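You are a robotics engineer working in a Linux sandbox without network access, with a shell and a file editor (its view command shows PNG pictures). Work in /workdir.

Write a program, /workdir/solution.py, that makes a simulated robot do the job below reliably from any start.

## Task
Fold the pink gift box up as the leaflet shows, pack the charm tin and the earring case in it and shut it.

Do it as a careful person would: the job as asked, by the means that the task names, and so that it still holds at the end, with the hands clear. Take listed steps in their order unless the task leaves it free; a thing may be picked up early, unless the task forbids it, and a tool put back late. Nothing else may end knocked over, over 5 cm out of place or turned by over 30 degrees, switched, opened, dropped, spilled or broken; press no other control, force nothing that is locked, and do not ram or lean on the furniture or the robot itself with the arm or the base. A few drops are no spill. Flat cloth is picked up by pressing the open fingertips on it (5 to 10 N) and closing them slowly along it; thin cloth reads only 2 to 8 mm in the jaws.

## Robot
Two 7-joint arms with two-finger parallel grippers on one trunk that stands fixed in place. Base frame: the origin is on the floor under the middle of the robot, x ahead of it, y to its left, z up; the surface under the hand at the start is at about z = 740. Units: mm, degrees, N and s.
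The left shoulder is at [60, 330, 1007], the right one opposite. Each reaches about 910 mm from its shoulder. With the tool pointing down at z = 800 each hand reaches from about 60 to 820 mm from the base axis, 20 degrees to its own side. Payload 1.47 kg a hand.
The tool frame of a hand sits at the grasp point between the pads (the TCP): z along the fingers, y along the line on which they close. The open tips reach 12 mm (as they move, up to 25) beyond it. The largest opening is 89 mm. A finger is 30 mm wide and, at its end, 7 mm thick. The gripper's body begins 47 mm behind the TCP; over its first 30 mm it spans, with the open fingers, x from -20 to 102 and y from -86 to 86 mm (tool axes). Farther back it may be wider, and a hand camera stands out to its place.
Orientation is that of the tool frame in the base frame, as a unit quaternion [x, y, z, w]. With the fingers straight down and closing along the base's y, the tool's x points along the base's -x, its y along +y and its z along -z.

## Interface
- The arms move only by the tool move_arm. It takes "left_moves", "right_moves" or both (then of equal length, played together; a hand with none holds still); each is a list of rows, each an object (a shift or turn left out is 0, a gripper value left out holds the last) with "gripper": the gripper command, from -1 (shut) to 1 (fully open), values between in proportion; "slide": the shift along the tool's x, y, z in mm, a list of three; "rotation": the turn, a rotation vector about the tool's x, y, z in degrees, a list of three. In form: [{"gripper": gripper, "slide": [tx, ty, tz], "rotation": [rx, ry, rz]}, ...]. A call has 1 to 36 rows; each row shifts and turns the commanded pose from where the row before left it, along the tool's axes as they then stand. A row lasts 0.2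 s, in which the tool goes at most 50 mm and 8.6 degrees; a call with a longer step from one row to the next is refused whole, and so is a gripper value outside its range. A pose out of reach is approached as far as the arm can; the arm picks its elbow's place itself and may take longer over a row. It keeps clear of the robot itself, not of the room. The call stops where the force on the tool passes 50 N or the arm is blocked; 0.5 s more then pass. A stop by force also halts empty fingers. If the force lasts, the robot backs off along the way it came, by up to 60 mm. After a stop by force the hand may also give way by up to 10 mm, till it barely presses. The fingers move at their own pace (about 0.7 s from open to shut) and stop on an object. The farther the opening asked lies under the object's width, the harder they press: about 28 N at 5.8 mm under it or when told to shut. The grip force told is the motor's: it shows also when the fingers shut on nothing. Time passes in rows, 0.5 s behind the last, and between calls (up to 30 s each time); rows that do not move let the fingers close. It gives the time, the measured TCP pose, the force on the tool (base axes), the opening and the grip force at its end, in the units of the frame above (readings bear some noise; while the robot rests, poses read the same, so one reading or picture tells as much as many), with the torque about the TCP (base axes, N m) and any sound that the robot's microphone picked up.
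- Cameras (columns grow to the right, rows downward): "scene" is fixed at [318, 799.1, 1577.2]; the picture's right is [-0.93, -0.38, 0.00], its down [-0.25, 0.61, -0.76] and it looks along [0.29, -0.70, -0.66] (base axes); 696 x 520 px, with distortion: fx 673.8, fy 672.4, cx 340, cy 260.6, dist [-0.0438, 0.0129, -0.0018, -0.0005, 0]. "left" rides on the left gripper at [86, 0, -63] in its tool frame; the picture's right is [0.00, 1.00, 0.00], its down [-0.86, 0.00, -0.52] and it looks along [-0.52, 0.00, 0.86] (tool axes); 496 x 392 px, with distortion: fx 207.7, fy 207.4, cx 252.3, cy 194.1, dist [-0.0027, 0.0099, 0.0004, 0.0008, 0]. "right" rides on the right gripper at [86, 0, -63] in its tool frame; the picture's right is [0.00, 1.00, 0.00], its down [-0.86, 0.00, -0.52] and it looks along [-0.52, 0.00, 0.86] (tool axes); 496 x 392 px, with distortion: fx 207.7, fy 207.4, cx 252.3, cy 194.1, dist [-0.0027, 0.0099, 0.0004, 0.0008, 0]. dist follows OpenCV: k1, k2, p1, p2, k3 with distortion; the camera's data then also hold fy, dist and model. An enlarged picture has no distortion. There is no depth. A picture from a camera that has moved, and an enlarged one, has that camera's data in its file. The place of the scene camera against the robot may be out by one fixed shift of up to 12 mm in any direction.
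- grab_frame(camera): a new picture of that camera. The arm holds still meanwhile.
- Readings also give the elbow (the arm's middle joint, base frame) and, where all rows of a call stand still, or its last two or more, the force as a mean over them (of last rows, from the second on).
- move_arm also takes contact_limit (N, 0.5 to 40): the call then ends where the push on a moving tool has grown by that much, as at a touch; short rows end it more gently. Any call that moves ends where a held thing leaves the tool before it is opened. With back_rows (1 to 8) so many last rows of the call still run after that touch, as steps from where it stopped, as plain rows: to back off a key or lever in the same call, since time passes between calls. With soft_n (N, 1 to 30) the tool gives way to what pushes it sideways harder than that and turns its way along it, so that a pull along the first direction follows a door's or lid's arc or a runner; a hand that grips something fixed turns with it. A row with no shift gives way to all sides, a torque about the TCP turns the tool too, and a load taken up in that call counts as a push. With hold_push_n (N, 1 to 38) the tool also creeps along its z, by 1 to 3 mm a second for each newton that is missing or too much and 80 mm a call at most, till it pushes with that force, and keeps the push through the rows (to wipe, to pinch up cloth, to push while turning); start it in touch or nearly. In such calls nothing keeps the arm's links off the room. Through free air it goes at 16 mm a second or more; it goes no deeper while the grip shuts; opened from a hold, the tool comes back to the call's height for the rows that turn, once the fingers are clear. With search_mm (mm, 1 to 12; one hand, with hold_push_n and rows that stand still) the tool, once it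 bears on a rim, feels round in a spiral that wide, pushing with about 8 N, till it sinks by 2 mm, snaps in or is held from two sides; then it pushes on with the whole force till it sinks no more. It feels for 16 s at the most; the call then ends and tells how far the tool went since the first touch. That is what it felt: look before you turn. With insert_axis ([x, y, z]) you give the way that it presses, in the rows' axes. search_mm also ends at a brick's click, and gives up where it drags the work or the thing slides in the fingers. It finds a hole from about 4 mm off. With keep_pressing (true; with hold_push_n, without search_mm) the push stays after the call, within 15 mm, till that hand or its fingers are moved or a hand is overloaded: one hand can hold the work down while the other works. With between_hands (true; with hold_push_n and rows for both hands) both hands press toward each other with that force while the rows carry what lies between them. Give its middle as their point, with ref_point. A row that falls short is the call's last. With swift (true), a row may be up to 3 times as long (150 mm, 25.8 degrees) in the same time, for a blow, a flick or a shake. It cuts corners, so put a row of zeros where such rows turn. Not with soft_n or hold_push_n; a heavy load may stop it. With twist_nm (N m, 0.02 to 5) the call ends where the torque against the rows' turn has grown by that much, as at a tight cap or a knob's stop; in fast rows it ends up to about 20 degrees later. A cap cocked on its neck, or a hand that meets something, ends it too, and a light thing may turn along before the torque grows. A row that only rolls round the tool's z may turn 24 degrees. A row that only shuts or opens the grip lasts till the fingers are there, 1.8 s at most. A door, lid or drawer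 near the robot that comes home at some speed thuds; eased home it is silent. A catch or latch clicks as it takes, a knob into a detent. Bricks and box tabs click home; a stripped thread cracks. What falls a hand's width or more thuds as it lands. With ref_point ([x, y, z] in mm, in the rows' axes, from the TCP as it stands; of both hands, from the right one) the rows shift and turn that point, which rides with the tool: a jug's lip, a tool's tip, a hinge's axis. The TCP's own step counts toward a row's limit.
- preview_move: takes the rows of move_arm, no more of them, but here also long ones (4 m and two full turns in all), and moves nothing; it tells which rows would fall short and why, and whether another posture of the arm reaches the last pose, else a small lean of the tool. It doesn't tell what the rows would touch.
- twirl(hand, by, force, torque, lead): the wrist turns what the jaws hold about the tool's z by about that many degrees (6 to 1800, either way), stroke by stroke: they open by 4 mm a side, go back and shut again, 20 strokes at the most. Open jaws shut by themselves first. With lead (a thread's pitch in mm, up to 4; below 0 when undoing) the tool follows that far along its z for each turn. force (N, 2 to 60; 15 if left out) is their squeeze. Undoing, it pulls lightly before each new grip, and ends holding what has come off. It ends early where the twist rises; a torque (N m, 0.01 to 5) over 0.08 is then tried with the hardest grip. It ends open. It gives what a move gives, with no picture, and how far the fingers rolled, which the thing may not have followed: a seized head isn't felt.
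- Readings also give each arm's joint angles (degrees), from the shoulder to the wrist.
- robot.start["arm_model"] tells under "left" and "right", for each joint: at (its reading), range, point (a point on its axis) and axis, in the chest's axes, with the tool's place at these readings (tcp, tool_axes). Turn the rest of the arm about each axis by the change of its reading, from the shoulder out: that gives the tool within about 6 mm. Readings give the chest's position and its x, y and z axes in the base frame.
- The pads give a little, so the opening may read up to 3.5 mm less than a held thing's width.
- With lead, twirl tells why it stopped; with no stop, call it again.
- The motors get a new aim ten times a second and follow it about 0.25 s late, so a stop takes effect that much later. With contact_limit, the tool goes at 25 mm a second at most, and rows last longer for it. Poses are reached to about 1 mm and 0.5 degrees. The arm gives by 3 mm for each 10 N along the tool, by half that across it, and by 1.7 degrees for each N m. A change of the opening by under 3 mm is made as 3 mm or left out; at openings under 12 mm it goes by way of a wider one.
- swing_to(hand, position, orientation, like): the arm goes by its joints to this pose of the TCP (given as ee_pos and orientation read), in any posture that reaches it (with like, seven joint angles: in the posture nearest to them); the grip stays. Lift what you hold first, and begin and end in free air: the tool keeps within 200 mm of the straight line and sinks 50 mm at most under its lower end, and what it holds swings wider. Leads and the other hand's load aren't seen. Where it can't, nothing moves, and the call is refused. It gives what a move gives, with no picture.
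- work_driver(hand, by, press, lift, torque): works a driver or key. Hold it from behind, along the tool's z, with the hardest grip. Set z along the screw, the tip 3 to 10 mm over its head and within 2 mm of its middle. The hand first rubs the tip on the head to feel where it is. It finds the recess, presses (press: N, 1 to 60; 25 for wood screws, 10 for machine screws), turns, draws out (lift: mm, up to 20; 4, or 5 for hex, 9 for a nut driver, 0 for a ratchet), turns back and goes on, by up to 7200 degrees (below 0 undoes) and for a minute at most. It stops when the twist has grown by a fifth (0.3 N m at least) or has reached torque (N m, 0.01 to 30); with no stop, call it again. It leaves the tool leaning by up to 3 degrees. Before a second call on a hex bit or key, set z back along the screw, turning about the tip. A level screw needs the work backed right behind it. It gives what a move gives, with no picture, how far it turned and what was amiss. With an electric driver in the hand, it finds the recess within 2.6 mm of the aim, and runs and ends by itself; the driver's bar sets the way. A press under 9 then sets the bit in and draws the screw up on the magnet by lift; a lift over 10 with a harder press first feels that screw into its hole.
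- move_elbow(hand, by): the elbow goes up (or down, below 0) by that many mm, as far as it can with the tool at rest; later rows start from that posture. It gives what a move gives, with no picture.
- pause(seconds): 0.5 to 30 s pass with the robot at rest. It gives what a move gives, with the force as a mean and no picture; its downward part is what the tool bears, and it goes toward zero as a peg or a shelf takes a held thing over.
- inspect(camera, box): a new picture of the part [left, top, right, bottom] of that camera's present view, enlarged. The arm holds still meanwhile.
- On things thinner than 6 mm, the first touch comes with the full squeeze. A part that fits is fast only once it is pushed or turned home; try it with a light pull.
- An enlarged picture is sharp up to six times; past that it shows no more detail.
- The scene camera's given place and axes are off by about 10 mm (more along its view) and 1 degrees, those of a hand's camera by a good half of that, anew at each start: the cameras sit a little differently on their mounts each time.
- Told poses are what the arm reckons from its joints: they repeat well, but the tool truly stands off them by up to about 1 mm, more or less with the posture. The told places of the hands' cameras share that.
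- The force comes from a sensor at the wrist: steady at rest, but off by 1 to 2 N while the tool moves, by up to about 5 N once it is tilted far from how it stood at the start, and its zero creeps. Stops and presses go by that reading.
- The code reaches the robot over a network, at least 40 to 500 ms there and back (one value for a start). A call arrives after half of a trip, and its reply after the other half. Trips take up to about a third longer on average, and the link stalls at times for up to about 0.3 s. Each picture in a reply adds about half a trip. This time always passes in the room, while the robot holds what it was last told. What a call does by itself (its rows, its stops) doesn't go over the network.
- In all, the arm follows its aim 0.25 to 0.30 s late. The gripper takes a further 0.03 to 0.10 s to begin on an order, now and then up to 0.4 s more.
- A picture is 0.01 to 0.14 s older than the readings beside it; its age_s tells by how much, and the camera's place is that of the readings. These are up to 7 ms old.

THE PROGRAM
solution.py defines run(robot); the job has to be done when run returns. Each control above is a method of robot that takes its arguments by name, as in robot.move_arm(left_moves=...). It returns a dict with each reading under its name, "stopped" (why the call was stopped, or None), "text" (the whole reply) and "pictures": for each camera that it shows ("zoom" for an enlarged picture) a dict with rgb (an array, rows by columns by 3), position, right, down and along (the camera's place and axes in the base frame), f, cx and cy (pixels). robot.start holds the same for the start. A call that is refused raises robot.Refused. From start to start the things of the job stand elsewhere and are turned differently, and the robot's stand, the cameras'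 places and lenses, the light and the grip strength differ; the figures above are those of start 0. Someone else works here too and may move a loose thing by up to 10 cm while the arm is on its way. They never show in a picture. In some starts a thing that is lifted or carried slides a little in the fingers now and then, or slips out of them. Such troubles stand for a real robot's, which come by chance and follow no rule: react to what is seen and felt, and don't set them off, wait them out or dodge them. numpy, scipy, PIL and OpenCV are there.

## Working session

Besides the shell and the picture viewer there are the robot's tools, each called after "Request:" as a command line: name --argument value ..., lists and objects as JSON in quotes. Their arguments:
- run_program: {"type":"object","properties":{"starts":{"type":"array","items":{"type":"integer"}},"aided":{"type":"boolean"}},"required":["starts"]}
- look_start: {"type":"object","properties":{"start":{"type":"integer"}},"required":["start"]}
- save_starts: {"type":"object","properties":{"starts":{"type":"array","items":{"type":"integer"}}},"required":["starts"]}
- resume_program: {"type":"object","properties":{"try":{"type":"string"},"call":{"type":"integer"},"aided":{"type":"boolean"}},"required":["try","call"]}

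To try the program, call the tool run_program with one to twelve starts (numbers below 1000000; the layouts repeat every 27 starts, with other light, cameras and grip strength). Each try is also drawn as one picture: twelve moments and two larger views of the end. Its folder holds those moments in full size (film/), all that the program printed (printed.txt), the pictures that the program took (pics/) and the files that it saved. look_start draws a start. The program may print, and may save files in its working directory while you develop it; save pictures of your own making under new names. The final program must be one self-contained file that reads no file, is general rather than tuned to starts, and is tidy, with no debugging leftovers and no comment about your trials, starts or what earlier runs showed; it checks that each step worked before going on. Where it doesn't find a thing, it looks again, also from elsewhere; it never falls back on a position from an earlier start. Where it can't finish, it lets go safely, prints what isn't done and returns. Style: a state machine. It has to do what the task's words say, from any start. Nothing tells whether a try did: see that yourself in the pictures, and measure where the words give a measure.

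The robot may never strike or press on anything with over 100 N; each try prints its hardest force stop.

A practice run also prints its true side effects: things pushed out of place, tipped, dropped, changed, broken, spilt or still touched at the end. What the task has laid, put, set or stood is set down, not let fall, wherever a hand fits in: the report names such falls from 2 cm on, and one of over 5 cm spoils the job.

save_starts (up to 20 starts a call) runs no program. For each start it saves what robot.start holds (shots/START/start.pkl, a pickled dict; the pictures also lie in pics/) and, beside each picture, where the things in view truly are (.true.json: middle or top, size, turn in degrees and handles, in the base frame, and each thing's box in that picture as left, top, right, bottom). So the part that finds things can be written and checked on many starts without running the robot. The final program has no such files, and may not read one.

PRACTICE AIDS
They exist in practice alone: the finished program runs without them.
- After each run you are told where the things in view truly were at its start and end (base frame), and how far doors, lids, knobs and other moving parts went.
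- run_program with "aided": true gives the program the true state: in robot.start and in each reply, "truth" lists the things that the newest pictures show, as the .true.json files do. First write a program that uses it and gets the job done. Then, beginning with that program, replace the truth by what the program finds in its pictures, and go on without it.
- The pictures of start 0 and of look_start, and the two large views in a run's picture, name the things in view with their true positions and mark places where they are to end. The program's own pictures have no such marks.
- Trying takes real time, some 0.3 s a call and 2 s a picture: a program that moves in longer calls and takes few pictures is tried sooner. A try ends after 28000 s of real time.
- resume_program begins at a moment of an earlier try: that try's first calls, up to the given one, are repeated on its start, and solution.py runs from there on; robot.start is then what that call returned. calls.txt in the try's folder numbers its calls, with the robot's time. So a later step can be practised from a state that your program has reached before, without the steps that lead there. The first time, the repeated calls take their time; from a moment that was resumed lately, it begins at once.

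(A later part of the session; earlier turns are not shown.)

Request:
run_program --starts '[0,1,2,3,4,5,6,7,8,9]' --aided true

```text
start 0: the program ran to its end; ended at 783 s after 286 calls; force stops 0; side effects: none; picture: runs/058_start0/film.png
truly, at the start (base frame, mm): pink gift box middle [689.0, 12.0, 741.0], turned 39.0 degrees; charm tin middle [753.0, 349.0, 748.0], turned 38.0 degrees; pink gift box inside top [687.0, 14.0, 743.0], turned 39.0 degrees; earring case middle [634.0, -217.0, 748.0], turned 26.0 degrees; pink gift box left side middle [606.0, -56.0, 741.0], turned to -0.0 degrees (shut 90.0, open 0.0); pink gift box left back ear middle [548.0, 15.0, 741.0], turned to 0.0 degrees (shut 90.0, open 0.0); pink gift box left front ear middle [665.0, -127.0, 741.0], turned to -0.0 degrees (shut 90.0, open 0.0); pink gift box left lid wing middle [499.0, 92.0, 741.0], turned to 0.0 degrees (shut 90.0, open 0.0)
truly, at the end (base frame, mm): pink gift box middle [505.0, -24.0, 741.0], turned 0.0 degrees; charm tin middle [753.0, 349.0, 748.0], turned 38.0 degrees; pink gift box inside top [505.0, -22.0, 743.0], turned 0.0 degrees; earring case middle [672.0, -306.0, 748.0], turned 26.0 degrees; pink gift box lid flap middle [504.0, 185.0, 860.0], turned to 61.4 degrees (shut 90.0, open 0.0); pink gift box left lid wing middle [428.0, 128.0, 821.0], turned to 92.5 degrees (shut 90.0, open 0.0); pink gift box lid middle [504.0, 137.0, 804.0], turned to 2.3 degrees (shut 90.0, open 0.0); pink gift box right lid wing middle [580.0, 128.0, 821.0], turned to 92.7 degrees (shut 90.0, open 0.0); pink gift box wall top middle [505.0, -87.0, 792.0], turned to 90.9 degrees (shut 90.0, open 0.0); pink gift box front wall middle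 [505.0, -90.0, 767.0], turned to 89.4 degrees (shut 90.0, open 0.0); pink gift box inner wall middle [505.0, -83.0, 767.0], turned to 88.3 degrees (shut 90.0, open 0.0); pink gift box right front ear middle [557.0, -87.0, 767.0], turned to 89.6 degrees (shut 90.0, open 0.0); pink gift box back wall middle [505.0, 65.0, 755.0], turned to 32.6 degrees (shut 90.0, open 0.0); pink gift box left back ear middle [451.0, 40.0, 767.0], turned to 89.8 degrees (shut 90.0, open 0.0); pink gift box left side middle [423.0, -24.0, 767.0], turned to 89.4 degrees (shut 90.0, open 0.0)
truly, parts that move: pink gift box left side turns from 90 (shut) to 0 (open) degrees: -0 at the start, -0.1 to 135.5 on the way, 89.4 at the end; pink gift box left back ear turns from 90 (shut) to 0 (open) degrees: 0 at the start, -1.9 to 171.5 on the way, 89.8 at the end; pink gift box left front ear turns from 90 (shut) to 0 (open) degrees: -0 at the start, -1.9 to 152 on the way, 89.6 at the end; pink gift box left lid wing turns from 90 (shut) to 0 (open) degrees: 0 at the start, 0 to 172 on the way, 92.5 at the end; pink gift box lid flap turns from 90 (shut) to 0 (open) degrees: 0 at the start, 0 to 120.1 on the way, 61.4 at the end; pink gift box lid turns from 90 (shut) to 0 (open) degrees: -0 at the start, -0.2 to 11.3 on the way, 2.3 at the end; pink gift box right lid wing turns from 90 (shut) to 0 (open) degrees: 0 at the start, 0 to 172 on the way, 92.7 at the end; pink gift box back wall turns from 90 (shut) to 0 (open) degrees: -0 at the start, -0.7 to 86.3 on the way, 32.6 at the end
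log 024
Trouble in packing the charm tin: a pose is out of reach
Trouble in packing the charm tin: a pose is out of reach
Trouble in packing the charm tin: a pose is out of reach
Trouble in packing the charm tin: a pose is out of reach
Not done: packing the charm tin; packing the earring case; shutting the lid

start 1: the program ran to its end; ended at 808 s after 310 calls; force stops 0; side effects: none; picture: runs/058_start1/film.png
truly, at the start (base frame, mm): pink gift box middle [537.0, -32.0, 741.0], turned -117.0 degrees; charm tin middle [664.0, 202.0, 748.0], turned 140.0 degrees; pink gift box inside top [538.0, -33.0, 743.0], turned -117.0 degrees; earring case middle [655.0, -305.0, 748.0], turned -122.0 degrees; pink gift box right side middle [489.0, -128.0, 741.0], turned to -0.0 degrees (shut 90.0, open 0.0); pink gift box right front ear middle [406.0, -86.0, 741.0], turned to -0.0 degrees (shut 90.0, open 0.0); capsule sign middle [690.0, 610.0, 788.0], turned -90.0 degrees; pink gift box right back ear middle [571.0, -169.0, 741.0], turned to 0.0 degrees (shut 90.0, open 0.0); sign rest middle [690.0, 610.0, 751.0], turned -90.0 degrees; pink gift box front wall middle [454.0, 9.0, 741.0], turned to -0.0 degrees (shut 90.0, open 0.0); pink gift box wall top middle [429.0, 22.0, 741.0], turned to -0.0 degrees (shut 90.0, open 0.0); pink gift box inner wall middle [403.0, 35.0, 741.0], turned to -0.0 degrees (shut 90.0, open 0.0); pink gift box back wall middle [619.0, -74.0, 741.0], turned to -0.0 degrees (shut 90.0, open 0.0); pink gift box right lid wing middle [657.0, -200.0, 741.0], turned to 0.0 degrees (shut 90.0, open 0.0); pink gift box lid middle [697.0, -113.0, 741.0], turned to -0.0 degrees (shut 90.0, open 0.0); pink gift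 box left side middle [585.0, 64.0, 741.0], turned to -0.0 degrees (shut 90.0, open 0.0)
truly, at the end (base frame, mm): pink gift box inside top [503.0, -25.0, 743.0], turned 0.0 degrees; pink gift box wall top middle [503.0, -90.0, 793.0], turned to 88.8 degrees (shut 90.0, open 0.0); pink gift box front wall middle [503.0, -93.0, 767.0], turned to 89.4 degrees (shut 90.0, open 0.0); pink gift box lid flap middle [503.0, -82.0, 774.0], turned to 88.3 degrees (shut 90.0, open 0.0); pink gift box inner wall middle [503.0, -86.0, 767.0], turned to 90.4 degrees (shut 90.0, open 0.0); capsule sign middle [690.0, 610.0, 788.0], turned -90.0 degrees; pink gift box back wall middle [504.0, 41.0, 767.0], turned to 87.7 degrees (shut 90.0, open 0.0); pink gift box lid middle [503.0, -20.0, 794.0], turned to 91.4 degrees (shut 90.0, open 0.0); pink gift box left lid wing middle [428.0, -22.0, 775.0], turned to 94.3 degrees (shut 90.0, open 0.0); pink gift box left side middle [422.0, -26.0, 767.0], turned to 89.2 degrees (shut 90.0, open 0.0)
truly, parts that move: pink gift box right side turns from 90 (shut) to 0 (open) degrees: -0 at the start, -0 to 134.1 on the way, 89.1 at the end; pink gift box right front ear turns from 90 (shut) to 0 (open) degrees: -0 at the start, -0 to 153.2 on the way, 89.6 at the end; pink gift box right back ear turns from 90 (shut) to 0 (open) degrees: 0 at the start, -0.1 to 172 on the way, 89.4 at the end; pink gift box front wall turns from 90 (shut) to 0 (open) degrees: -0 at the start, -0 to 90.4 on the way, 89.4 at the end; pink gift box wall top turns from 90 (shut) to 0 (open) degrees: -0 at the start, -0 to 97.5 on the way, 88.8 at the end; pink gift box inner wall turns from 90 (shut) to 0 (open) degrees: -0 at the start, -0 to 109.7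 on the way, 90.4 at the end; pink gift box back wall turns from 90 (shut) to 0 (open) degrees: -0 at the start, -0.7 to 90.5 on the way, 87.7 at the end; pink gift box right lid wing turns from 90 (shut) to 0 (open) degrees: 0 at the start, 0 to 172 on the way, 92.7 at the end
log 021
Trouble in locking the front wall: a pose is out of reach

start 2: the program ran to its end; ended at 698 s after 291 calls; force stops 0; side effects: none; picture: runs/058_start2/film.png
truly, at the start (base frame, mm): pink gift box middle [580.0, -91.0, 741.0], turned -76.0 degrees; charm tin middle [467.0, 352.0, 748.0], turned 115.0 degrees; pink gift box inside top [582.0, -91.0, 743.0], turned -76.0 degrees; earring case middle [590.0, -328.0, 748.0], turned -106.0 degrees; pink gift box right front ear middle [517.0, -218.0, 741.0], turned to -0.0 degrees (shut 90.0, open 0.0); pink gift box inner wall middle [435.0, -129.0, 741.0], turned to -0.0 degrees (shut 90.0, open 0.0); pink gift box wall top middle [463.0, -122.0, 741.0], turned to -0.0 degrees (shut 90.0, open 0.0); pink gift box front wall middle [491.0, -114.0, 741.0], turned to -0.0 degrees (shut 90.0, open 0.0); pink gift box right side middle [607.0, -195.0, 741.0], turned to -0.0 degrees (shut 90.0, open 0.0); pink gift box left front ear middle [464.0, -11.0, 741.0], turned to -0.0 degrees (shut 90.0, open 0.0); pink gift box left side middle [553.0, 12.0, 741.0], turned to -0.0 degrees (shut 90.0, open 0.0); pink gift box right back ear middle [696.0, -172.0, 741.0], turned to 0.0 degrees (shut 90.0, open 0.0); pink gift box back wall middle [669.0, -68.0, 741.0], turned to -0.0 degrees (shut 90.0, open 0.0); pink gift box left back ear middle [642.0, 35.0, 741.0], turned to 0.0 degrees (shut 90.0, open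 0.0); pink gift box right lid wing middle [780.0, -139.0, 741.0], turned to 0.0 degrees (shut 90.0, open 0.0); pink gift box lid middle [754.0, -47.0, 741.0], turned to -0.0 degrees (shut 90.0, open 0.0)
truly, at the end (base frame, mm): pink gift box inside top [502.0, -23.0, 743.0], turned 0.0 degrees; pink gift box wall top middle [502.0, -89.0, 793.0], turned to 87.8 degrees (shut 90.0, open 0.0); pink gift box front wall middle [502.0, -92.0, 767.0], turned to 89.4 degrees (shut 90.0, open 0.0); pink gift box inner wall middle [502.0, -85.0, 768.0], turned to 91.4 degrees (shut 90.0, open 0.0); pink gift box lid flap middle [502.0, -80.0, 772.0], turned to 87.4 degrees (shut 90.0, open 0.0); pink gift box back wall middle [503.0, 43.0, 767.0], turned to 87.5 degrees (shut 90.0, open 0.0); pink gift box lid middle [502.0, -18.0, 793.0], turned to 92.3 degrees (shut 90.0, open 0.0); pink gift box left lid wing middle [426.0, -21.0, 774.0], turned to 91.9 degrees (shut 90.0, open 0.0); pink gift box left side middle [421.0, -25.0, 767.0], turned to 89.2 degrees (shut 90.0, open 0.0)
truly, parts that move: pink gift box right front ear turns from 90 (shut) to 0 (open) degrees: -0 at the start, -1.6 to 150.5 on the way, 89.6 at the end; pink gift box inner wall turns from 90 (shut) to 0 (open) degrees: -0 at the start, -0 to 110.7 on the way, 91.4 at the end; pink gift box wall top turns from 90 (shut) to 0 (open) degrees: -0 at the start, -0 to 89.5 on the way, 87.8 at the end; pink gift box front wall turns from 90 (shut) to 0 (open) degrees: -0 at the start, -0 to 90.5 on the way, 89.4 at the end; pink gift box right side turns from 90 (shut) to 0 (open) degrees: -0 at the start, -0 to 135.4 on the way, 89.2 at the end; pink gift box left front ear turns from 90 (shut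) to 0 (open) degrees: -0 at the start, -1.4 to 154.2 on the way, 89.6 at the end; pink gift box left side turns from 90 (shut) to 0 (open) degrees: -0 at the start, -0 to 135.1 on the way, 89.2 at the end; pink gift box right back ear turns from 90 (shut) to 0 (open) degrees: 0 at the start, -1.6 to 171.6 on the way, 89.5 at the end
log 022

start 3: the program ran to its end; ended at 679 s after 284 calls; force stops 0; side effects: none; picture: runs/058_start3/film.png
truly, at the start (base frame, mm): pink gift box middle [506.0, 16.0, 741.0], turned -86.0 degrees; charm tin middle [467.0, 224.0, 748.0], turned 131.0 degrees; pink gift box inside top [507.0, 16.0, 743.0], turned -86.0 degrees; earring case middle [488.0, -201.0, 748.0], turned -133.0 degrees; pink gift box right front ear middle [422.0, -98.0, 741.0], turned to -0.0 degrees (shut 90.0, open 0.0); pink gift box right side middle [514.0, -91.0, 741.0], turned to -0.0 degrees (shut 90.0, open 0.0); pink gift box left side middle [497.0, 123.0, 741.0], turned to -0.0 degrees (shut 90.0, open 0.0); pink gift box left front ear middle [405.0, 116.0, 741.0], turned to -0.0 degrees (shut 90.0, open 0.0); pink gift box left back ear middle [589.0, 130.0, 741.0], turned to 0.0 degrees (shut 90.0, open 0.0); pink gift box right back ear middle [605.0, -83.0, 741.0], turned to 0.0 degrees (shut 90.0, open 0.0); pink gift box front wall middle [414.0, 9.0, 741.0], turned to -0.0 degrees (shut 90.0, open 0.0); pink gift box wall top middle [385.0, 7.0, 741.0], turned to -0.0 degrees (shut 90.0, open 0.0); pink gift box inner wall middle [356.0, 4.0, 741.0], turned to -0.0 degrees (shut 90.0, open 0.0); pink gift box left lid wing middle [680.0, 126.0, 741.0], turned to 0.0 degrees (shut 90.0, open 0.0);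 pink gift box back wall middle [598.0, 23.0, 741.0], turned to -0.0 degrees (shut 90.0, open 0.0); pink gift box right lid wing middle [695.0, -65.0, 741.0], turned to 0.0 degrees (shut 90.0, open 0.0)
truly, at the end (base frame, mm): pink gift box inside top [505.0, -24.0, 743.0], turned 0.0 degrees; pink gift box wall top middle [505.0, -89.0, 793.0], turned to 89.4 degrees (shut 90.0, open 0.0); pink gift box front wall middle [505.0, -92.0, 767.0], turned to 89.4 degrees (shut 90.0, open 0.0); pink gift box lid flap middle [505.0, -81.0, 773.0], turned to 87.7 degrees (shut 90.0, open 0.0); pink gift box inner wall middle [505.0, -85.0, 767.0], turned to 89.8 degrees (shut 90.0, open 0.0); pink gift box back wall middle [504.0, 42.0, 767.0], turned to 87.5 degrees (shut 90.0, open 0.0); pink gift box lid middle [505.0, -18.0, 793.0], turned to 91.9 degrees (shut 90.0, open 0.0); pink gift box left side middle [423.0, -26.0, 767.0], turned to 89.4 degrees (shut 90.0, open 0.0)
truly, parts that move: pink gift box right front ear turns from 90 (shut) to 0 (open) degrees: -0 at the start, -2.2 to 150 on the way, 89.6 at the end; pink gift box right side turns from 90 (shut) to 0 (open) degrees: -0 at the start, -0 to 135.8 on the way, 89.4 at the end; pink gift box left side turns from 90 (shut) to 0 (open) degrees: -0 at the start, -0 to 134.8 on the way, 89.4 at the end; pink gift box left front ear turns from 90 (shut) to 0 (open) degrees: -0 at the start, -1.3 to 152 on the way, 89.6 at the end; pink gift box left back ear turns from 90 (shut) to 0 (open) degrees: 0 at the start, -1.2 to 172 on the way, 89.4 at the end; pink gift box right back ear turns from 90 (shut) to 0 (open) degrees: 0 at the start, -2.2 to 170.8 on the way, 89.4 at the end; pink gift box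 front wall turns from 90 (shut) to 0 (open) degrees: -0 at the start, -0 to 90.5 on the way, 89.4 at the end; pink gift box wall top turns from 90 (shut) to 0 (open) degrees: -0 at the start, -0.1 to 94.3 on the way, 89.4 at the end
log 023

start 4: the program ran to its end; ended at 761 s after 312 calls; force stops 1, the hardest at 50 N; side effects: none; picture: runs/058_start4/film.png
truly, at the start (base frame, mm): pink gift box middle [585.0, -58.0, 741.0], turned -126.0 degrees; charm tin middle [488.0, 204.0, 748.0], turned 125.0 degrees; pink gift box inside top [586.0, -59.0, 743.0], turned -126.0 degrees; earring case middle [591.0, -318.0, 748.0], turned -138.0 degrees; pink gift box right back ear middle [596.0, -199.0, 741.0], turned to 0.0 degrees (shut 90.0, open 0.0); pink gift box right side middle [522.0, -145.0, 741.0], turned to -0.0 degrees (shut 90.0, open 0.0); pink gift box right lid wing middle [675.0, -243.0, 741.0], turned to 0.0 degrees (shut 90.0, open 0.0); pink gift box back wall middle [660.0, -113.0, 741.0], turned to -0.0 degrees (shut 90.0, open 0.0); pink gift box right front ear middle [447.0, -90.0, 741.0], turned to -0.0 degrees (shut 90.0, open 0.0); pink gift box lid middle [730.0, -164.0, 741.0], turned to -0.0 degrees (shut 90.0, open 0.0); pink gift box inner wall middle [464.0, 30.0, 741.0], turned to -0.0 degrees (shut 90.0, open 0.0); pink gift box wall top middle [487.0, 14.0, 741.0], turned to -0.0 degrees (shut 90.0, open 0.0); pink gift box left front ear middle [574.0, 83.0, 741.0], turned to -0.0 degrees (shut 90.0, open 0.0); pink gift box lid flap middle [796.0, -213.0, 741.0], turned to 0.0 degrees (shut 90.0, open 0.0); pink gift box front wall middle [511.0, -4.0, 741.0], turned to -0.0 degrees (shut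 90.0, open 0.0); pink gift box left back ear middle [722.0, -26.0, 741.0], turned to 0.0 degrees (shut 90.0, open 0.0)
truly, at the end (base frame, mm): pink gift box inside top [506.0, -24.0, 743.0], turned 0.0 degrees; pink gift box wall top middle [506.0, -89.0, 793.0], turned to 88.8 degrees (shut 90.0, open 0.0); pink gift box front wall middle [506.0, -92.0, 767.0], turned to 89.4 degrees (shut 90.0, open 0.0); pink gift box lid flap middle [506.0, -81.0, 774.0], turned to 88.2 degrees (shut 90.0, open 0.0); pink gift box inner wall middle [506.0, -85.0, 767.0], turned to 90.4 degrees (shut 90.0, open 0.0); pink gift box back wall middle [506.0, 42.0, 767.0], turned to 87.4 degrees (shut 90.0, open 0.0); pink gift box lid middle [506.0, -18.0, 794.0], turned to 91.3 degrees (shut 90.0, open 0.0); pink gift box left lid wing middle [430.0, -22.0, 775.0], turned to 91.4 degrees (shut 90.0, open 0.0); pink gift box left side middle [425.0, -26.0, 767.0], turned to 90.7 degrees (shut 90.0, open 0.0)
truly, parts that move: pink gift box right back ear turns from 90 (shut) to 0 (open) degrees: 0 at the start, -2.9 to 172 on the way, 89.5 at the end; pink gift box right side turns from 90 (shut) to 0 (open) degrees: -0 at the start, -0 to 136.1 on the way, 90.7 at the end; pink gift box right lid wing turns from 90 (shut) to 0 (open) degrees: 0 at the start, 0 to 172 on the way, 91.7 at the end; pink gift box back wall turns from 90 (shut) to 0 (open) degrees: -0 at the start, -0.5 to 90.5 on the way, 87.4 at the end; pink gift box right front ear turns from 90 (shut) to 0 (open) degrees: -0 at the start, -2.9 to 152.4 on the way, 89.6 at the end; pink gift box lid turns from 90 (shut) to 0 (open) degrees: -0 at the start, -0.1 to 91.3 on the way, 91.3 at the end; pink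 gift box inner wall turns from 90 (shut) to 0 (open) degrees: -0 at the start, -0 to 110.1 on the way, 90.4 at the end; pink gift box wall top turns from 90 (shut) to 0 (open) degrees: -0 at the start, -0 to 97.6 on the way, 88.8 at the end
log 027
Trouble in folding the lid's wings: the arm was stopped: stopped in row 15 (left hand): the force on the tool passed its limit at 50 N (the readings are from after the stop); the commanded pose is now the measured one

start 5: the program ran to its end; ended at 742 s after 304 calls; force stops 0; side effects: none; picture: runs/058_start5/film.png
truly, at the start (base frame, mm): pink gift box middle [500.0, -112.0, 741.0], turned -72.0 degrees; charm tin middle [533.0, 123.0, 748.0], turned -159.0 degrees; pink gift box inside top [502.0, -112.0, 743.0], turned -72.0 degrees; earring case middle [409.0, -348.0, 748.0], turned 99.0 degrees; pink gift box left side middle [467.0, -10.0, 741.0], turned to -0.0 degrees (shut 90.0, open 0.0); pink gift box left back ear middle [555.0, 18.0, 741.0], turned to 0.0 degrees (shut 90.0, open 0.0); pink gift box left front ear middle [379.0, -38.0, 741.0], turned to -0.0 degrees (shut 90.0, open 0.0); pink gift box right front ear middle [444.0, -242.0, 741.0], turned to -0.0 degrees (shut 90.0, open 0.0); pink gift box left lid wing middle [644.0, 35.0, 741.0], turned to 0.0 degrees (shut 90.0, open 0.0); pink gift box right side middle [533.0, -214.0, 741.0], turned to -0.0 degrees (shut 90.0, open 0.0); pink gift box back wall middle [588.0, -84.0, 741.0], turned to -0.0 degrees (shut 90.0, open 0.0); pink gift box front wall middle [412.0, -140.0, 741.0], turned to -0.0 degrees (shut 90.0, open 0.0); pink gift box wall top middle [385.0, -149.0, 741.0], turned to -0.0 degrees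 (shut 90.0, open 0.0); pink gift box inner wall middle [357.0, -158.0, 741.0], turned to -0.0 degrees (shut 90.0, open 0.0); pink gift box lid middle [671.0, -57.0, 741.0], turned to -0.0 degrees (shut 90.0, open 0.0); pink gift box right back ear middle [620.0, -186.0, 741.0], turned to 0.0 degrees (shut 90.0, open 0.0)
truly, at the end (base frame, mm): pink gift box inside top [504.0, -24.0, 743.0], turned 0.0 degrees; pink gift box wall top middle [504.0, -90.0, 793.0], turned to 88.0 degrees (shut 90.0, open 0.0); pink gift box front wall middle [504.0, -93.0, 767.0], turned to 89.4 degrees (shut 90.0, open 0.0); pink gift box lid flap middle [504.0, -81.0, 775.0], turned to 88.6 degrees (shut 90.0, open 0.0); pink gift box inner wall middle [504.0, -86.0, 768.0], turned to 91.2 degrees (shut 90.0, open 0.0); pink gift box back wall middle [505.0, 41.0, 767.0], turned to 87.6 degrees (shut 90.0, open 0.0); pink gift box lid middle [504.0, -19.0, 794.0], turned to 90.9 degrees (shut 90.0, open 0.0); pink gift box left lid wing middle [428.0, -22.0, 775.0], turned to 92.4 degrees (shut 90.0, open 0.0); pink gift box left side middle [423.0, -26.0, 767.0], turned to 89.1 degrees (shut 90.0, open 0.0)
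truly, parts that move: pink gift box left side turns from 90 (shut) to 0 (open) degrees: -0 at the start, -0 to 135.2 on the way, 89.1 at the end; pink gift box left back ear turns from 90 (shut) to 0 (open) degrees: 0 at the start, -1.6 to 172 on the way, 89.4 at the end; pink gift box left front ear turns from 90 (shut) to 0 (open) degrees: -0 at the start, -1.6 to 151.7 on the way, 89.6 at the end; pink gift box right front ear turns from 90 (shut) to 0 (open) degrees: -0 at the start, -2.1 to 149.9 on the way, 89.6 at the end; pink gift box left lid wing turns from 90 (shut) to 0 (open) degrees: 0 at the start, 0 to 172 on the way, 92.4 at the end; pink gift box right side turns from 90 (shut) to 0 (open) degrees: -0 at the start, -0 to 135.6 on the way, 89.1 at the end; pink gift box back wall turns from 90 (shut) to 0 (open) degrees: -0 at the start, -0.6 to 90.5 on the way, 87.6 at the end; pink gift box front wall turns from 90 (shut) to 0 (open) degrees: -0 at the start, -0 to 90.5 on the way, 89.4 at the end
log 019
Trouble in folding the lid's wings: a panel's edge would not lift

start 6: the program ran to its end; ended at 391 s after 148 calls; force stops 0; side effects: pressed on walls with the arm or base; picture: runs/058_start6/film.png
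truly, at the start (base frame, mm): pink gift box middle [555.0, 91.0, 741.0], turned -121.0 degrees; charm tin middle [622.0, 329.0, 748.0], turned 15.0 degrees; pink gift box inside top [557.0, 90.0, 743.0], turned -121.0 degrees; earring case middle [485.0, -234.0, 748.0], turned -120.0 degrees; pink gift box left front ear middle [531.0, 230.0, 741.0], turned to -0.0 degrees (shut 90.0, open 0.0); pink gift box inner wall middle [427.0, 168.0, 741.0], turned to -0.0 degrees (shut 90.0, open 0.0); pink gift box wall top middle [451.0, 153.0, 741.0], turned to -0.0 degrees (shut 90.0, open 0.0); pink gift box front wall middle [476.0, 138.0, 741.0], turned to -0.0 degrees (shut 90.0, open 0.0); pink gift box left side middle [610.0, 183.0, 741.0], turned to -0.0 degrees (shut 90.0, open 0.0); pink gift box right front ear middle [421.0, 47.0, 741.0], turned to -0.0 degrees (shut 90.0, open 0.0); pink gift box right side middle [500.0, -1.0, 741.0], turned to -0.0 degrees (shut 90.0, open 0.0); pink gift box right back ear middle [579.0, -48.0, 741.0], turned to 0.0 degrees (shut 90.0, open 0.0); pink gift box left back ear middle [689.0, 136.0, 741.0], turned to 0.0 degrees (shut 90.0, open 0.0); pink gift box right lid wing middle [663.0, -85.0, 741.0], turned to 0.0 degrees (shut 90.0, open 0.0); pink gift box back wall middle [634.0, 44.0, 741.0], turned to -0.0 degrees (shut 90.0, open 0.0)
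truly, at the end (base frame, mm): pink gift box middle [492.0, 4.0, 741.0], turned -92.0 degrees; charm tin middle [626.0, 366.0, 748.0], turned 15.0 degrees; pink gift box inside top [493.0, 4.0, 743.0], turned -92.0 degrees; earring case middle [506.0, -337.0, 748.0], turned -120.0 degrees; pink gift box right front ear middle [420.0, -56.0, 775.0], turned to 79.2 degrees (shut 90.0, open 0.0); pink gift box right side middle [488.0, -86.0, 766.0], turned to 70.9 degrees (shut 90.0, open 0.0); pink gift box right back ear middle [552.0, -62.0, 775.0], turned to 90.9 degrees (shut 90.0, open 0.0); pink gift box wall top middle [371.0, 9.0, 741.0], turned to -0.0 degrees (shut 90.0, open 0.0); pink gift box front wall middle [399.0, 7.0, 742.0], turned to -0.0 degrees (shut 90.0, open 0.0); pink gift box inner wall middle [342.0, 10.0, 741.0], turned to -0.0 degrees (shut 90.0, open 0.0); pink gift box left front ear middle [427.0, 69.0, 775.0], turned to 81.4 degrees (shut 90.0, open 0.0); pink gift box back wall middle [584.0, 0.0, 742.0], turned to 0.0 degrees (shut 90.0, open 0.0); pink gift box left back ear middle [557.0, 64.0, 775.0], turned to 91.1 degrees (shut 90.0, open 0.0); pink gift box left side middle [495.0, 94.0, 766.0], turned to 70.8 degrees (shut 90.0, open 0.0); pink gift box right lid wing middle [670.0, -100.0, 742.0], turned to 0.0 degrees (shut 90.0, open 0.0); pink gift box lid middle [671.0, -4.0, 742.0], turned to -0.0 degrees (shut 90.0, open 0.0)
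truly, parts that move: pink gift box left front ear turns from 90 (shut) to 0 (open) degrees: -0 at the start, -2 to 154.4 on the way, 81.4 at the end; pink gift box inner wall turns from 90 (shut) to 0 (open) degrees: -0 at the start, -0 to -0 on the way, -0 at the end; pink gift box wall top turns from 90 (shut) to 0 (open) degrees: -0 at the start, -0 to -0 on the way, -0 at the end; pink gift box front wall turns from 90 (shut) to 0 (open) degrees: -0 at the start, -0 to -0 on the way, -0 at the end; pink gift box left side turns from 90 (shut) to 0 (open) degrees: -0 at the start, -0 to 135.6 on the way, 70.8 at the end; pink gift box right front ear turns from 90 (shut) to 0 (open) degrees: -0 at the start, -2.1 to 151.2 on the way, 79.2 at the end; pink gift box right side turns from 90 (shut) to 0 (open) degrees: -0 at the start, -0 to 135.6 on the way, 70.9 at the end; pink gift box right back ear turns from 90 (shut) to 0 (open) degrees: 0 at the start, -2.1 to 172 on the way, 90.9 at the end
log 018
Trouble in locking the front wall: a pose is out of reach
Trouble in locking the front wall: the arm was stopped: stopped in row 11 (right hand): the arm was blocked (forearm on something outside); the commanded pose is now the measured one
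Trouble in locking the front wall: the arm was stopped: stopped in row 3 (right hand): the arm was blocked (forearm on something outside); the commanded pose is now the measured one
Trouble in locking the front wall: the arm was stopped: stopped in row 3 (right hand): the arm was blocked (forearm on something outside); the commanded pose is now the measured one
Not done: locking the front wall; folding the lid's wings; turning the box; folding the flap; raising the back wall; packing the charm tin; packing the earring case; shutting the lid
The hands may not be clear: the arm was stopped: stopped in row 4 (right hand): the arm was blocked (forearm on something outside); the commanded pose is now the measured one

start 7: the program ran to its end; ended at 805 s after 334 calls; force stops 0; side effects: none; picture: runs/058_start7/film.png
truly, at the start (base frame, mm): pink gift box middle [647.0, -49.0, 741.0], turned 37.0 degrees; charm tin middle [617.0, 275.0, 748.0], turned -156.0 degrees; pink gift box inside top [646.0, -48.0, 743.0], turned 37.0 degrees; earring case middle [487.0, -289.0, 748.0], turned 48.0 degrees; pink gift box lid flap middle [490.0, 160.0, 741.0], turned to 0.0 degrees (shut 90.0, open 0.0); pink gift box left lid wing middle [461.0, 39.0, 741.0], turned to 0.0 degrees (shut 90.0, open 0.0); pink gift box lid middle [539.0, 94.0, 741.0], turned to -0.0 degrees (shut 90.0, open 0.0); pink gift box left side middle [561.0, -114.0, 741.0], turned to -0.0 degrees (shut 90.0, open 0.0); pink gift box left back ear middle [506.0, -40.0, 741.0], turned to 0.0 degrees (shut 90.0, open 0.0); pink gift box right lid wing middle [614.0, 154.0, 741.0], turned to 0.0 degrees (shut 90.0, open 0.0); pink gift box left front ear middle [617.0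, -188.0, 741.0], turned to -0.0 degrees (shut 90.0, open 0.0); pink gift box back wall middle [592.0, 24.0, 741.0], turned to -0.0 degrees (shut 90.0, open 0.0); pink gift box right back ear middle [678.0, 88.0, 741.0], turned to 0.0 degrees (shut 90.0, open 0.0); pink gift box front wall middle [703.0, -123.0, 741.0], turned to -0.0 degrees (shut 90.0, open 0.0); pink gift box wall top middle [720.0, -146.0, 741.0], turned to -0.0 degrees (shut 90.0, open 0.0); pink gift box inner wall middle [737.0, -169.0, 741.0], turned to -0.0 degrees (shut 90.0, open 0.0)
truly, at the end (base frame, mm): pink gift box inside top [506.0, -26.0, 743.0], turned 0.0 degrees; pink gift box wall top middle [506.0, -91.0, 793.0], turned to 89.4 degrees (shut 90.0, open 0.0); pink gift box front wall middle [506.0, -94.0, 767.0], turned to 89.4 degrees (shut 90.0, open 0.0); pink gift box lid flap middle [506.0, -83.0, 773.0], turned to 87.8 degrees (shut 90.0, open 0.0); pink gift box inner wall middle [506.0, -87.0, 767.0], turned to 89.8 degrees (shut 90.0, open 0.0); pink gift box lid middle [506.0, -21.0, 793.0], turned to 91.9 degrees (shut 90.0, open 0.0); pink gift box back wall middle [506.0, 40.0, 767.0], turned to 87.6 degrees (shut 90.0, open 0.0); pink gift box left lid wing middle [430.0, -24.0, 774.0], turned to 91.2 degrees (shut 90.0, open 0.0); pink gift box left side middle [424.0, -28.0, 767.0], turned to 89.2 degrees (shut 90.0, open 0.0)
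truly, parts that move: pink gift box lid flap turns from 90 (shut) to 0 (open) degrees: 0 at the start, 0 to 119.3 on the way, 87.8 at the end; pink gift box left lid wing turns from 90 (shut) to 0 (open) degrees: 0 at the start, 0 to 172 on the way, 91.2 at the end; pink gift box lid turns from 90 (shut) to 0 (open) degrees: -0 at the start, -0.1 to 91.9 on the way, 91.9 at the end; pink gift box left side turns from 90 (shut) to 0 (open) degrees: -0 at the start, -0.1 to 135.3 on the way, 89.2 at the end; pink gift box left back ear turns from 90 (shut) to 0 (open) degrees: 0 at the start, -1.6 to 172 on the way, 89.4 at the end; pink gift box right lid wing turns from 90 (shut) to 0 (open) degrees: 0 at the start, 0 to 172 on the way, 91.7 at the end; pink gift box left front ear turns from 90 (shut) to 0 (open) degrees: -0 at the start, -1.6 to 152.8 on the way, 89.6 at the end; pink gift box back wall turns from 90 (shut) to 0 (open) degrees: -0 at the start, -0.6 to 90.5 on the way, 87.6 at the end
log 026

start 8: the program ran to its end; ended at 752 s after 322 calls; force stops 0; side effects: none; picture: runs/058_start8/film.png
truly, at the start (base frame, mm): pink gift box middle [541.0, 51.0, 741.0], turned -48.0 degrees; charm tin middle [441.0, 264.0, 748.0], turned 12.0 degrees; pink gift box inside top [543.0, 52.0, 743.0], turned -48.0 degrees; earring case middle [473.0, -269.0, 748.0], turned 0.0 degrees; pink gift box inner wall middle [429.0, -48.0, 741.0], turned to -0.0 degrees (shut 90.0, open 0.0); pink gift box wall top middle [451.0, -30.0, 741.0], turned to -0.0 degrees (shut 90.0, open 0.0); pink gift box right front ear middle [543.0, -91.0, 741.0], turned to -0.0 degrees (shut 90.0, open 0.0); pink gift box front wall middle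 [472.0, -10.0, 741.0], turned to -0.0 degrees (shut 90.0, open 0.0); pink gift box right side middle [612.0, -29.0, 741.0], turned to -0.0 degrees (shut 90.0, open 0.0); pink gift box left side middle [470.0, 131.0, 741.0], turned to -0.0 degrees (shut 90.0, open 0.0); pink gift box left front ear middle [401.0, 69.0, 741.0], turned to -0.0 degrees (shut 90.0, open 0.0); pink gift box left back ear middle [539.0, 192.0, 741.0], turned to 0.0 degrees (shut 90.0, open 0.0); pink gift box left lid wing middle [614.0, 244.0, 741.0], turned to 0.0 degrees (shut 90.0, open 0.0); pink gift box right back ear middle [681.0, 32.0, 741.0], turned to 0.0 degrees (shut 90.0, open 0.0); pink gift box back wall middle [610.0, 112.0, 741.0], turned to -0.0 degrees (shut 90.0, open 0.0); pink gift box lid middle [675.0, 170.0, 741.0], turned to -0.0 degrees (shut 90.0, open 0.0)
truly, at the end (base frame, mm): pink gift box inside top [504.0, -25.0, 743.0], turned 0.0 degrees; pink gift box wall top middle [504.0, -90.0, 793.0], turned to 88.8 degrees (shut 90.0, open 0.0); pink gift box front wall middle [504.0, -93.0, 767.0], turned to 89.4 degrees (shut 90.0, open 0.0); pink gift box lid flap middle [504.0, -82.0, 773.0], turned to 87.7 degrees (shut 90.0, open 0.0); pink gift box inner wall middle [504.0, -86.0, 767.0], turned to 90.4 degrees (shut 90.0, open 0.0); pink gift box back wall middle [504.0, 41.0, 767.0], turned to 87.5 degrees (shut 90.0, open 0.0); pink gift box lid middle [504.0, -19.0, 793.0], turned to 91.9 degrees (shut 90.0, open 0.0); pink gift box left lid wing middle [428.0, -23.0, 774.0], turned to 91.2 degrees (shut 90.0, open 0.0); pink gift box left side middle [422.0, -27.0, 767.0], turned to 89.2 degrees (shut 90.0, open 0.0)
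truly, parts that move: pink gift box inner wall turns from 90 (shut) to 0 (open) degrees: -0 at the start, -0 to 109.8 on the way, 90.4 at the end; pink gift box wall top turns from 90 (shut) to 0 (open) degrees: -0 at the start, -0 to 96.5 on the way, 88.8 at the end; pink gift box right front ear turns from 90 (shut) to 0 (open) degrees: -0 at the start, -2.1 to 152.2 on the way, 89.6 at the end; pink gift box front wall turns from 90 (shut) to 0 (open) degrees: -0 at the start, -0 to 90.5 on the way, 89.4 at the end; pink gift box right side turns from 90 (shut) to 0 (open) degrees: -0 at the start, -0 to 135.6 on the way, 89.2 at the end; pink gift box left side turns from 90 (shut) to 0 (open) degrees: -0 at the start, -0 to 136.2 on the way, 89.2 at the end; pink gift box left front ear turns from 90 (shut) to 0 (open) degrees: -0 at the start, -2.9 to 153.3 on the way, 89.6 at the end; pink gift box left back ear turns from 90 (shut) to 0 (open) degrees: 0 at the start, -2.9 to 172 on the way, 89.4 at the end
log 025
Trouble in folding the lid's wings: a panel's edge would not lift

start 9: the program ran to its end; ended at 764 s after 310 calls; force stops 0; side effects: none; picture: runs/058_start9/film.png
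truly, at the start (base frame, mm): pink gift box middle [551.0, 3.0, 741.0], turned 29.0 degrees; charm tin middle [619.0, 283.0, 748.0], turned -97.0 degrees; pink gift box inside top [550.0, 4.0, 743.0], turned 29.0 degrees; earring case middle [666.0, -266.0, 748.0], turned 0.0 degrees; pink gift box lid flap middle [424.0, 231.0, 741.0], turned to 0.0 degrees (shut 90.0, open 0.0); pink gift box lid middle [464.0, 159.0, 741.0], turned to -0.0 degrees (shut 90.0, open 0.0); pink gift box left lid wing middle [379.0, 115.0, 741.0], turned to 0.0 degrees (shut 90.0, open 0.0); pink gift box right lid wing middle [547.0, 209.0, 741.0], turned to 0.0 degrees (shut 90.0, open 0.0); pink gift box back wall middle [506.0, 83.0, 741.0], turned to -0.0 degrees (shut 90.0, open 0.0); pink gift box left back ear middle [413.0, 31.0, 741.0], turned to 0.0 degrees (shut 90.0, open 0.0); pink gift box right back ear middle [600.0, 135.0, 741.0], turned to 0.0 degrees (shut 90.0, open 0.0); pink gift box left side middle [458.0, -49.0, 741.0], turned to -0.0 degrees (shut 90.0, open 0.0); pink gift box right side middle [645.0, 55.0, 741.0], turned to -0.0 degrees (shut 90.0, open 0.0)
truly, at the end (base frame, mm): pink gift box inside top [505.0, -22.0, 743.0], turned 0.0 degrees; pink gift box wall top middle [505.0, -87.0, 792.0], turned to 91.5 degrees (shut 90.0, open 0.0); pink gift box front wall middle [505.0, -91.0, 767.0], turned to 89.4 degrees (shut 90.0, open 0.0); pink gift box lid flap middle [505.0, -79.0, 772.0], turned to 87.6 degrees (shut 90.0, open 0.0); pink gift box inner wall middle [505.0, -83.0, 767.0], turned to 87.7 degrees (shut 90.0, open 0.0); pink gift box back wall middle [506.0, 44.0, 767.0], turned to 87.5 degrees (shut 90.0, open 0.0); pink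 gift box lid middle [505.0, -17.0, 793.0], turned to 92.0 degrees (shut 90.0, open 0.0); pink gift box left side middle [424.0, -24.0, 767.0], turned to 90.8 degrees (shut 90.0, open 0.0)
truly, parts that move: pink gift box lid flap turns from 90 (shut) to 0 (open) degrees: 0 at the start, 0 to 117.3 on the way, 87.6 at the end; pink gift box lid turns from 90 (shut) to 0 (open) degrees: -0 at the start, -0.1 to 92 on the way, 92 at the end; pink gift box left lid wing turns from 90 (shut) to 0 (open) degrees: 0 at the start, 0 to 172 on the way, 91.5 at the end; pink gift box right lid wing turns from 90 (shut) to 0 (open) degrees: 0 at the start, 0 to 172 on the way, 91.6 at the end; pink gift box back wall turns from 90 (shut) to 0 (open) degrees: -0 at the start, -0.7 to 90.5 on the way, 87.5 at the end; pink gift box left back ear turns from 90 (shut) to 0 (open) degrees: 0 at the start, -1.6 to 172 on the way, 89.5 at the end; pink gift box right back ear turns from 90 (shut) to 0 (open) degrees: 0 at the start, -1 to 172 on the way, 89.5 at the end; pink gift box left side turns from 90 (shut) to 0 (open) degrees: -0 at the start, -0 to 135.2 on the way, 90.8 at the end
log 020
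```

```bash
cd /workdir; ./sm 18 19 20 21 22 23 24 25 26 27 | grep -v 'click, click' | cut -c1-200
```

```text
--- 18 0 /workdir/runs/058_start6 Sun Dec 27 14:49:06 2026
139 !! right hand out of reach, approached as far as the arm can: row 15 (row 15: joint 3, 7 at its end (1 is at the shoulder);
139 crease_front_wall TROUBLE a pose is out of reach | -92.0 err[0.2 0.6] -0.6 RS=71/71 RFE=79/81 LS=71/72 LFE=81/81
139 roll_front_wall TROUBLE a pose is out of reach | -92.0 err[0.2 0.6] -0.6 RS=71/71 RFE=79/81 LS=71/72 LFE=81/81
142 stop stopped in row 11 (right hand): the arm was blocked (forearm
142 recover TROUBLE the arm was stopped: stopped in row 11 (right hand): the arm was blocked (forearm on something outside); the commanded pose is now the measured one | -92.0 err[1.2 0.6] -0.6 RS=71/
144 stop stopped in row 3 (right hand): the arm was blocked (forearm 
144 recover TROUBLE the arm was stopped: stopped in row 3 (right hand): the arm was blocked (forearm on something outside); the commanded pose is now the measured one | -92.0 err[1.2 0.6] -0.6 RS=71/7
146 stop stopped in row 3 (right hand): the arm was blocked (forearm 
146 recover TROUBLE the arm was stopped: stopped in row 3 (right hand): the arm was blocked (forearm on something outside); the commanded pose is now the measured one | -92.0 err[1.2 0.6] -0.6 RS=71/7
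148 stop stopped in row 4 (right hand): the arm was blocked (forearm 
148 end t=391 Sun Dec 27 15:00:42 2026 | -92.0 err[1.2 0.6] -0.6 RS=71/71 RFE=79/81 LS=71/72 LFE=81/81
--- 19 0 /workdir/runs/058_start5 Sun Dec 27 14:49:08 2026
185 lift_edge TROUBLE a panel's edge would not lift | -90.0 err[0.2 -0.4] 0.5 RS=89/88 RW=93/89
185 fold_wings TROUBLE a panel's edge would not lift | -90.0 err[0.2 -0.4] 0.5 RS=89/88 RW=93/89
304 end t=742 Sun Dec 27 15:11:43 2026 | 0.0 err[-2. -0.6] 0.3 BW=88/87 LID=91/90 F=89/87 RW=92/92 RBE=89/85 LS=89/92 LW=92/90
--- 20 0 /workdir/runs/058_start9 Sun Dec 27 14:49:08 2026
310 end t=764 Sun Dec 27 15:13:00 2026 | 0.0 err[-2.4 0. ] 0.0 WT=92/90 BW=88/87 LID=92/91 F=88/87 RW=92/92 LS=91/94 LW=92/93
--- 21 0 /workdir/runs/058_start1 Sun Dec 27 14:49:09 2026
142 !! right hand out of reach, approached as far as the arm can: row 15 (row 15: joint 3, 7 at its end (1 is at the shoulder);
142 crease_front_wall TROUBLE a pose is out of reach | -92.0 err[-0.9 0.6] -0.4 RS=70/70 RFE=80/85 LS=71/72 LFE=79/79
142 roll_front_wall TROUBLE a pose is out of reach | -92.0 err[-0.9 0.6] -0.4 RS=70/70 RFE=80/85 LS=71/72 LFE=79/79
310 end t=808 Sun Dec 27 15:13:20 2026 | 0.0 err[-1. -0.2] -0.2 BW=88/87 LID=91/90 F=88/87 RW=93/94 RBE=89/92 LS=89/92 LW=94/94
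--- 22 0 /workdir/runs/058_start2 Sun Dec 27 14:49:38 2026
291 end t=698 Sun Dec 27 15:09:14 2026 | 0.0 err[-3.7 -1.4] -0.4 BW=88/88 LID=92/92 F=87/87 RS=89/88 RW=92/92 RBE=90/84 LS=89/94 LW=92/94
--- 23 0 /workdir/runs/058_start3 Sun Dec 27 14:49:38 2026
284 end t=679 Sun Dec 27 15:08:55 2026 | 0.0 err[-4.1 -0.6] 0.2 BW=88/88 LID=92/91 F=88/87 RW=92/92 RBE=89/85 LS=89/94 LW=92/94
--- 24 0 /workdir/runs/058_start0 Sun Dec 27 14:49:39 2026
273 !! left hand out of reach, approached as far as the arm can: row 11 (row 11: the arm is stretched; short by 12.0 mm and 1.0
273 take TROUBLE a pose is out of reach | 0.0 err[-0.7 -1.2] 0.1 BW=33/34 LID=2/8 F=61/59 RW=93/95 LW=92/91
273 pack_tin TROUBLE a pose is out of reach | 0.0 err[-0.7 -1.2] 0.1 BW=33/34 LID=2/8 F=61/59 RW=93/95 LW=92/91
277 !! left hand out of reach, approached as far as the arm can: row 11 (row 11: the arm is stretched; short by 14.0 mm and 1.0
277 take TROUBLE a pose is out of reach | 0.0 err[-0.8 -1.3] 0.1 BW=33/31 LID=2/5 F=61/56 RW=93/93 LW=92/88
277 pack_tin TROUBLE a pose is out of reach | 0.0 err[-0.8 -1.3] 0.1 BW=33/31 LID=2/5 F=61/56 RW=93/93 LW=92/88
281 !! left hand out of reach, approached as far as the arm can: row 11 (row 11: joint 1 at its end (1 is at the shoulder); sho
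281 take TROUBLE a pose is out of reach | 0.0 err[-0.2 -2.4] 0.2 BW=33/32 LID=2/4 F=61/57 RW=93/93 LW=92/84
281 pack_tin TROUBLE a pose is out of reach | 0.0 err[-0.2 -2.4] 0.2 BW=33/32 LID=2/4 F=61/57 RW=93/93 LW=92/84
285 !! left hand out of reach, approached as far as the arm can: row 11 (row 11: the arm is stretched; short by 14.0 mm and 1.0
285 take TROUBLE a pose is out of reach | 0.0 err[-0.4 -1.5] 0.2 BW=33/32 LID=2/3 F=61/59 RW=93/93 LW=92/86
285 pack_tin TROUBLE a pose is out of reach | 0.0 err[-0.4 -1.5] 0.2 BW=33/32 LID=2/3 F=61/59 RW=93/93 LW=92/86
286 end t=783 Sun Dec 27 15:11:52 2026 | 0.0 err[-0.4 -1.5] 0.2 BW=33/32 LID=2/3 F=61/59 RW=93/93 LW=92/86
--- 25 0 /workdir/runs/058_start8 Sun Dec 27 14:49:41 2026
182 lift_edge TROUBLE a panel's edge would not lift | -87.0 err[1.6 -1.5] -0.0
182 fold_wings TROUBLE a panel's edge would not lift | -87.0 err[1.6 -1.5] -0.0
322 end t=752 Sun Dec 27 15:10:48 2026 | 0.0 err[-2.4 -1.6] 0.1 BW=88/88 LID=92/92 F=88/87 RS=89/87 RW=91/91 LS=89/94 LW=91/94 LBE=89/86
--- 26 0 /workdir/runs/058_start7 Sun Dec 27 14:50:11 2026
334 end t=805 Sun Dec 27 15:13:16 2026 | 0.0 err[-2.7 0.3] 0.1 BW=88/88 LID=92/91 F=88/87 RS=89/88 RW=92/93 RBE=89/84 LS=89/94 LW=91/91
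--- 27 0 /workdir/runs/058_start4 Sun Dec 27 14:50:16 2026
190 stop stopped in row 15 (left hand): the force on the tool passed 
190 sweep TROUBLE the arm was stopped: stopped in row 15 (left hand): the force on the tool passed its limit at 50 N (the readings are from after the stop); the commanded pose is now the measured one 
190 fold_wings TROUBLE the arm was stopped: stopped in row 15 (left hand): the force on the tool passed its limit at 50 N (the readings are from after the stop); the commanded pose is now the measured
312 end t=760 Sun Dec 27 15:11:40 2026 | 0.0 err[-2.4 0.7] 0.2 BW=87/88 LID=91/90 F=88/87 RW=92/91 RBE=90/86 LS=91/93 LW=91/95 LBE=90/95
```

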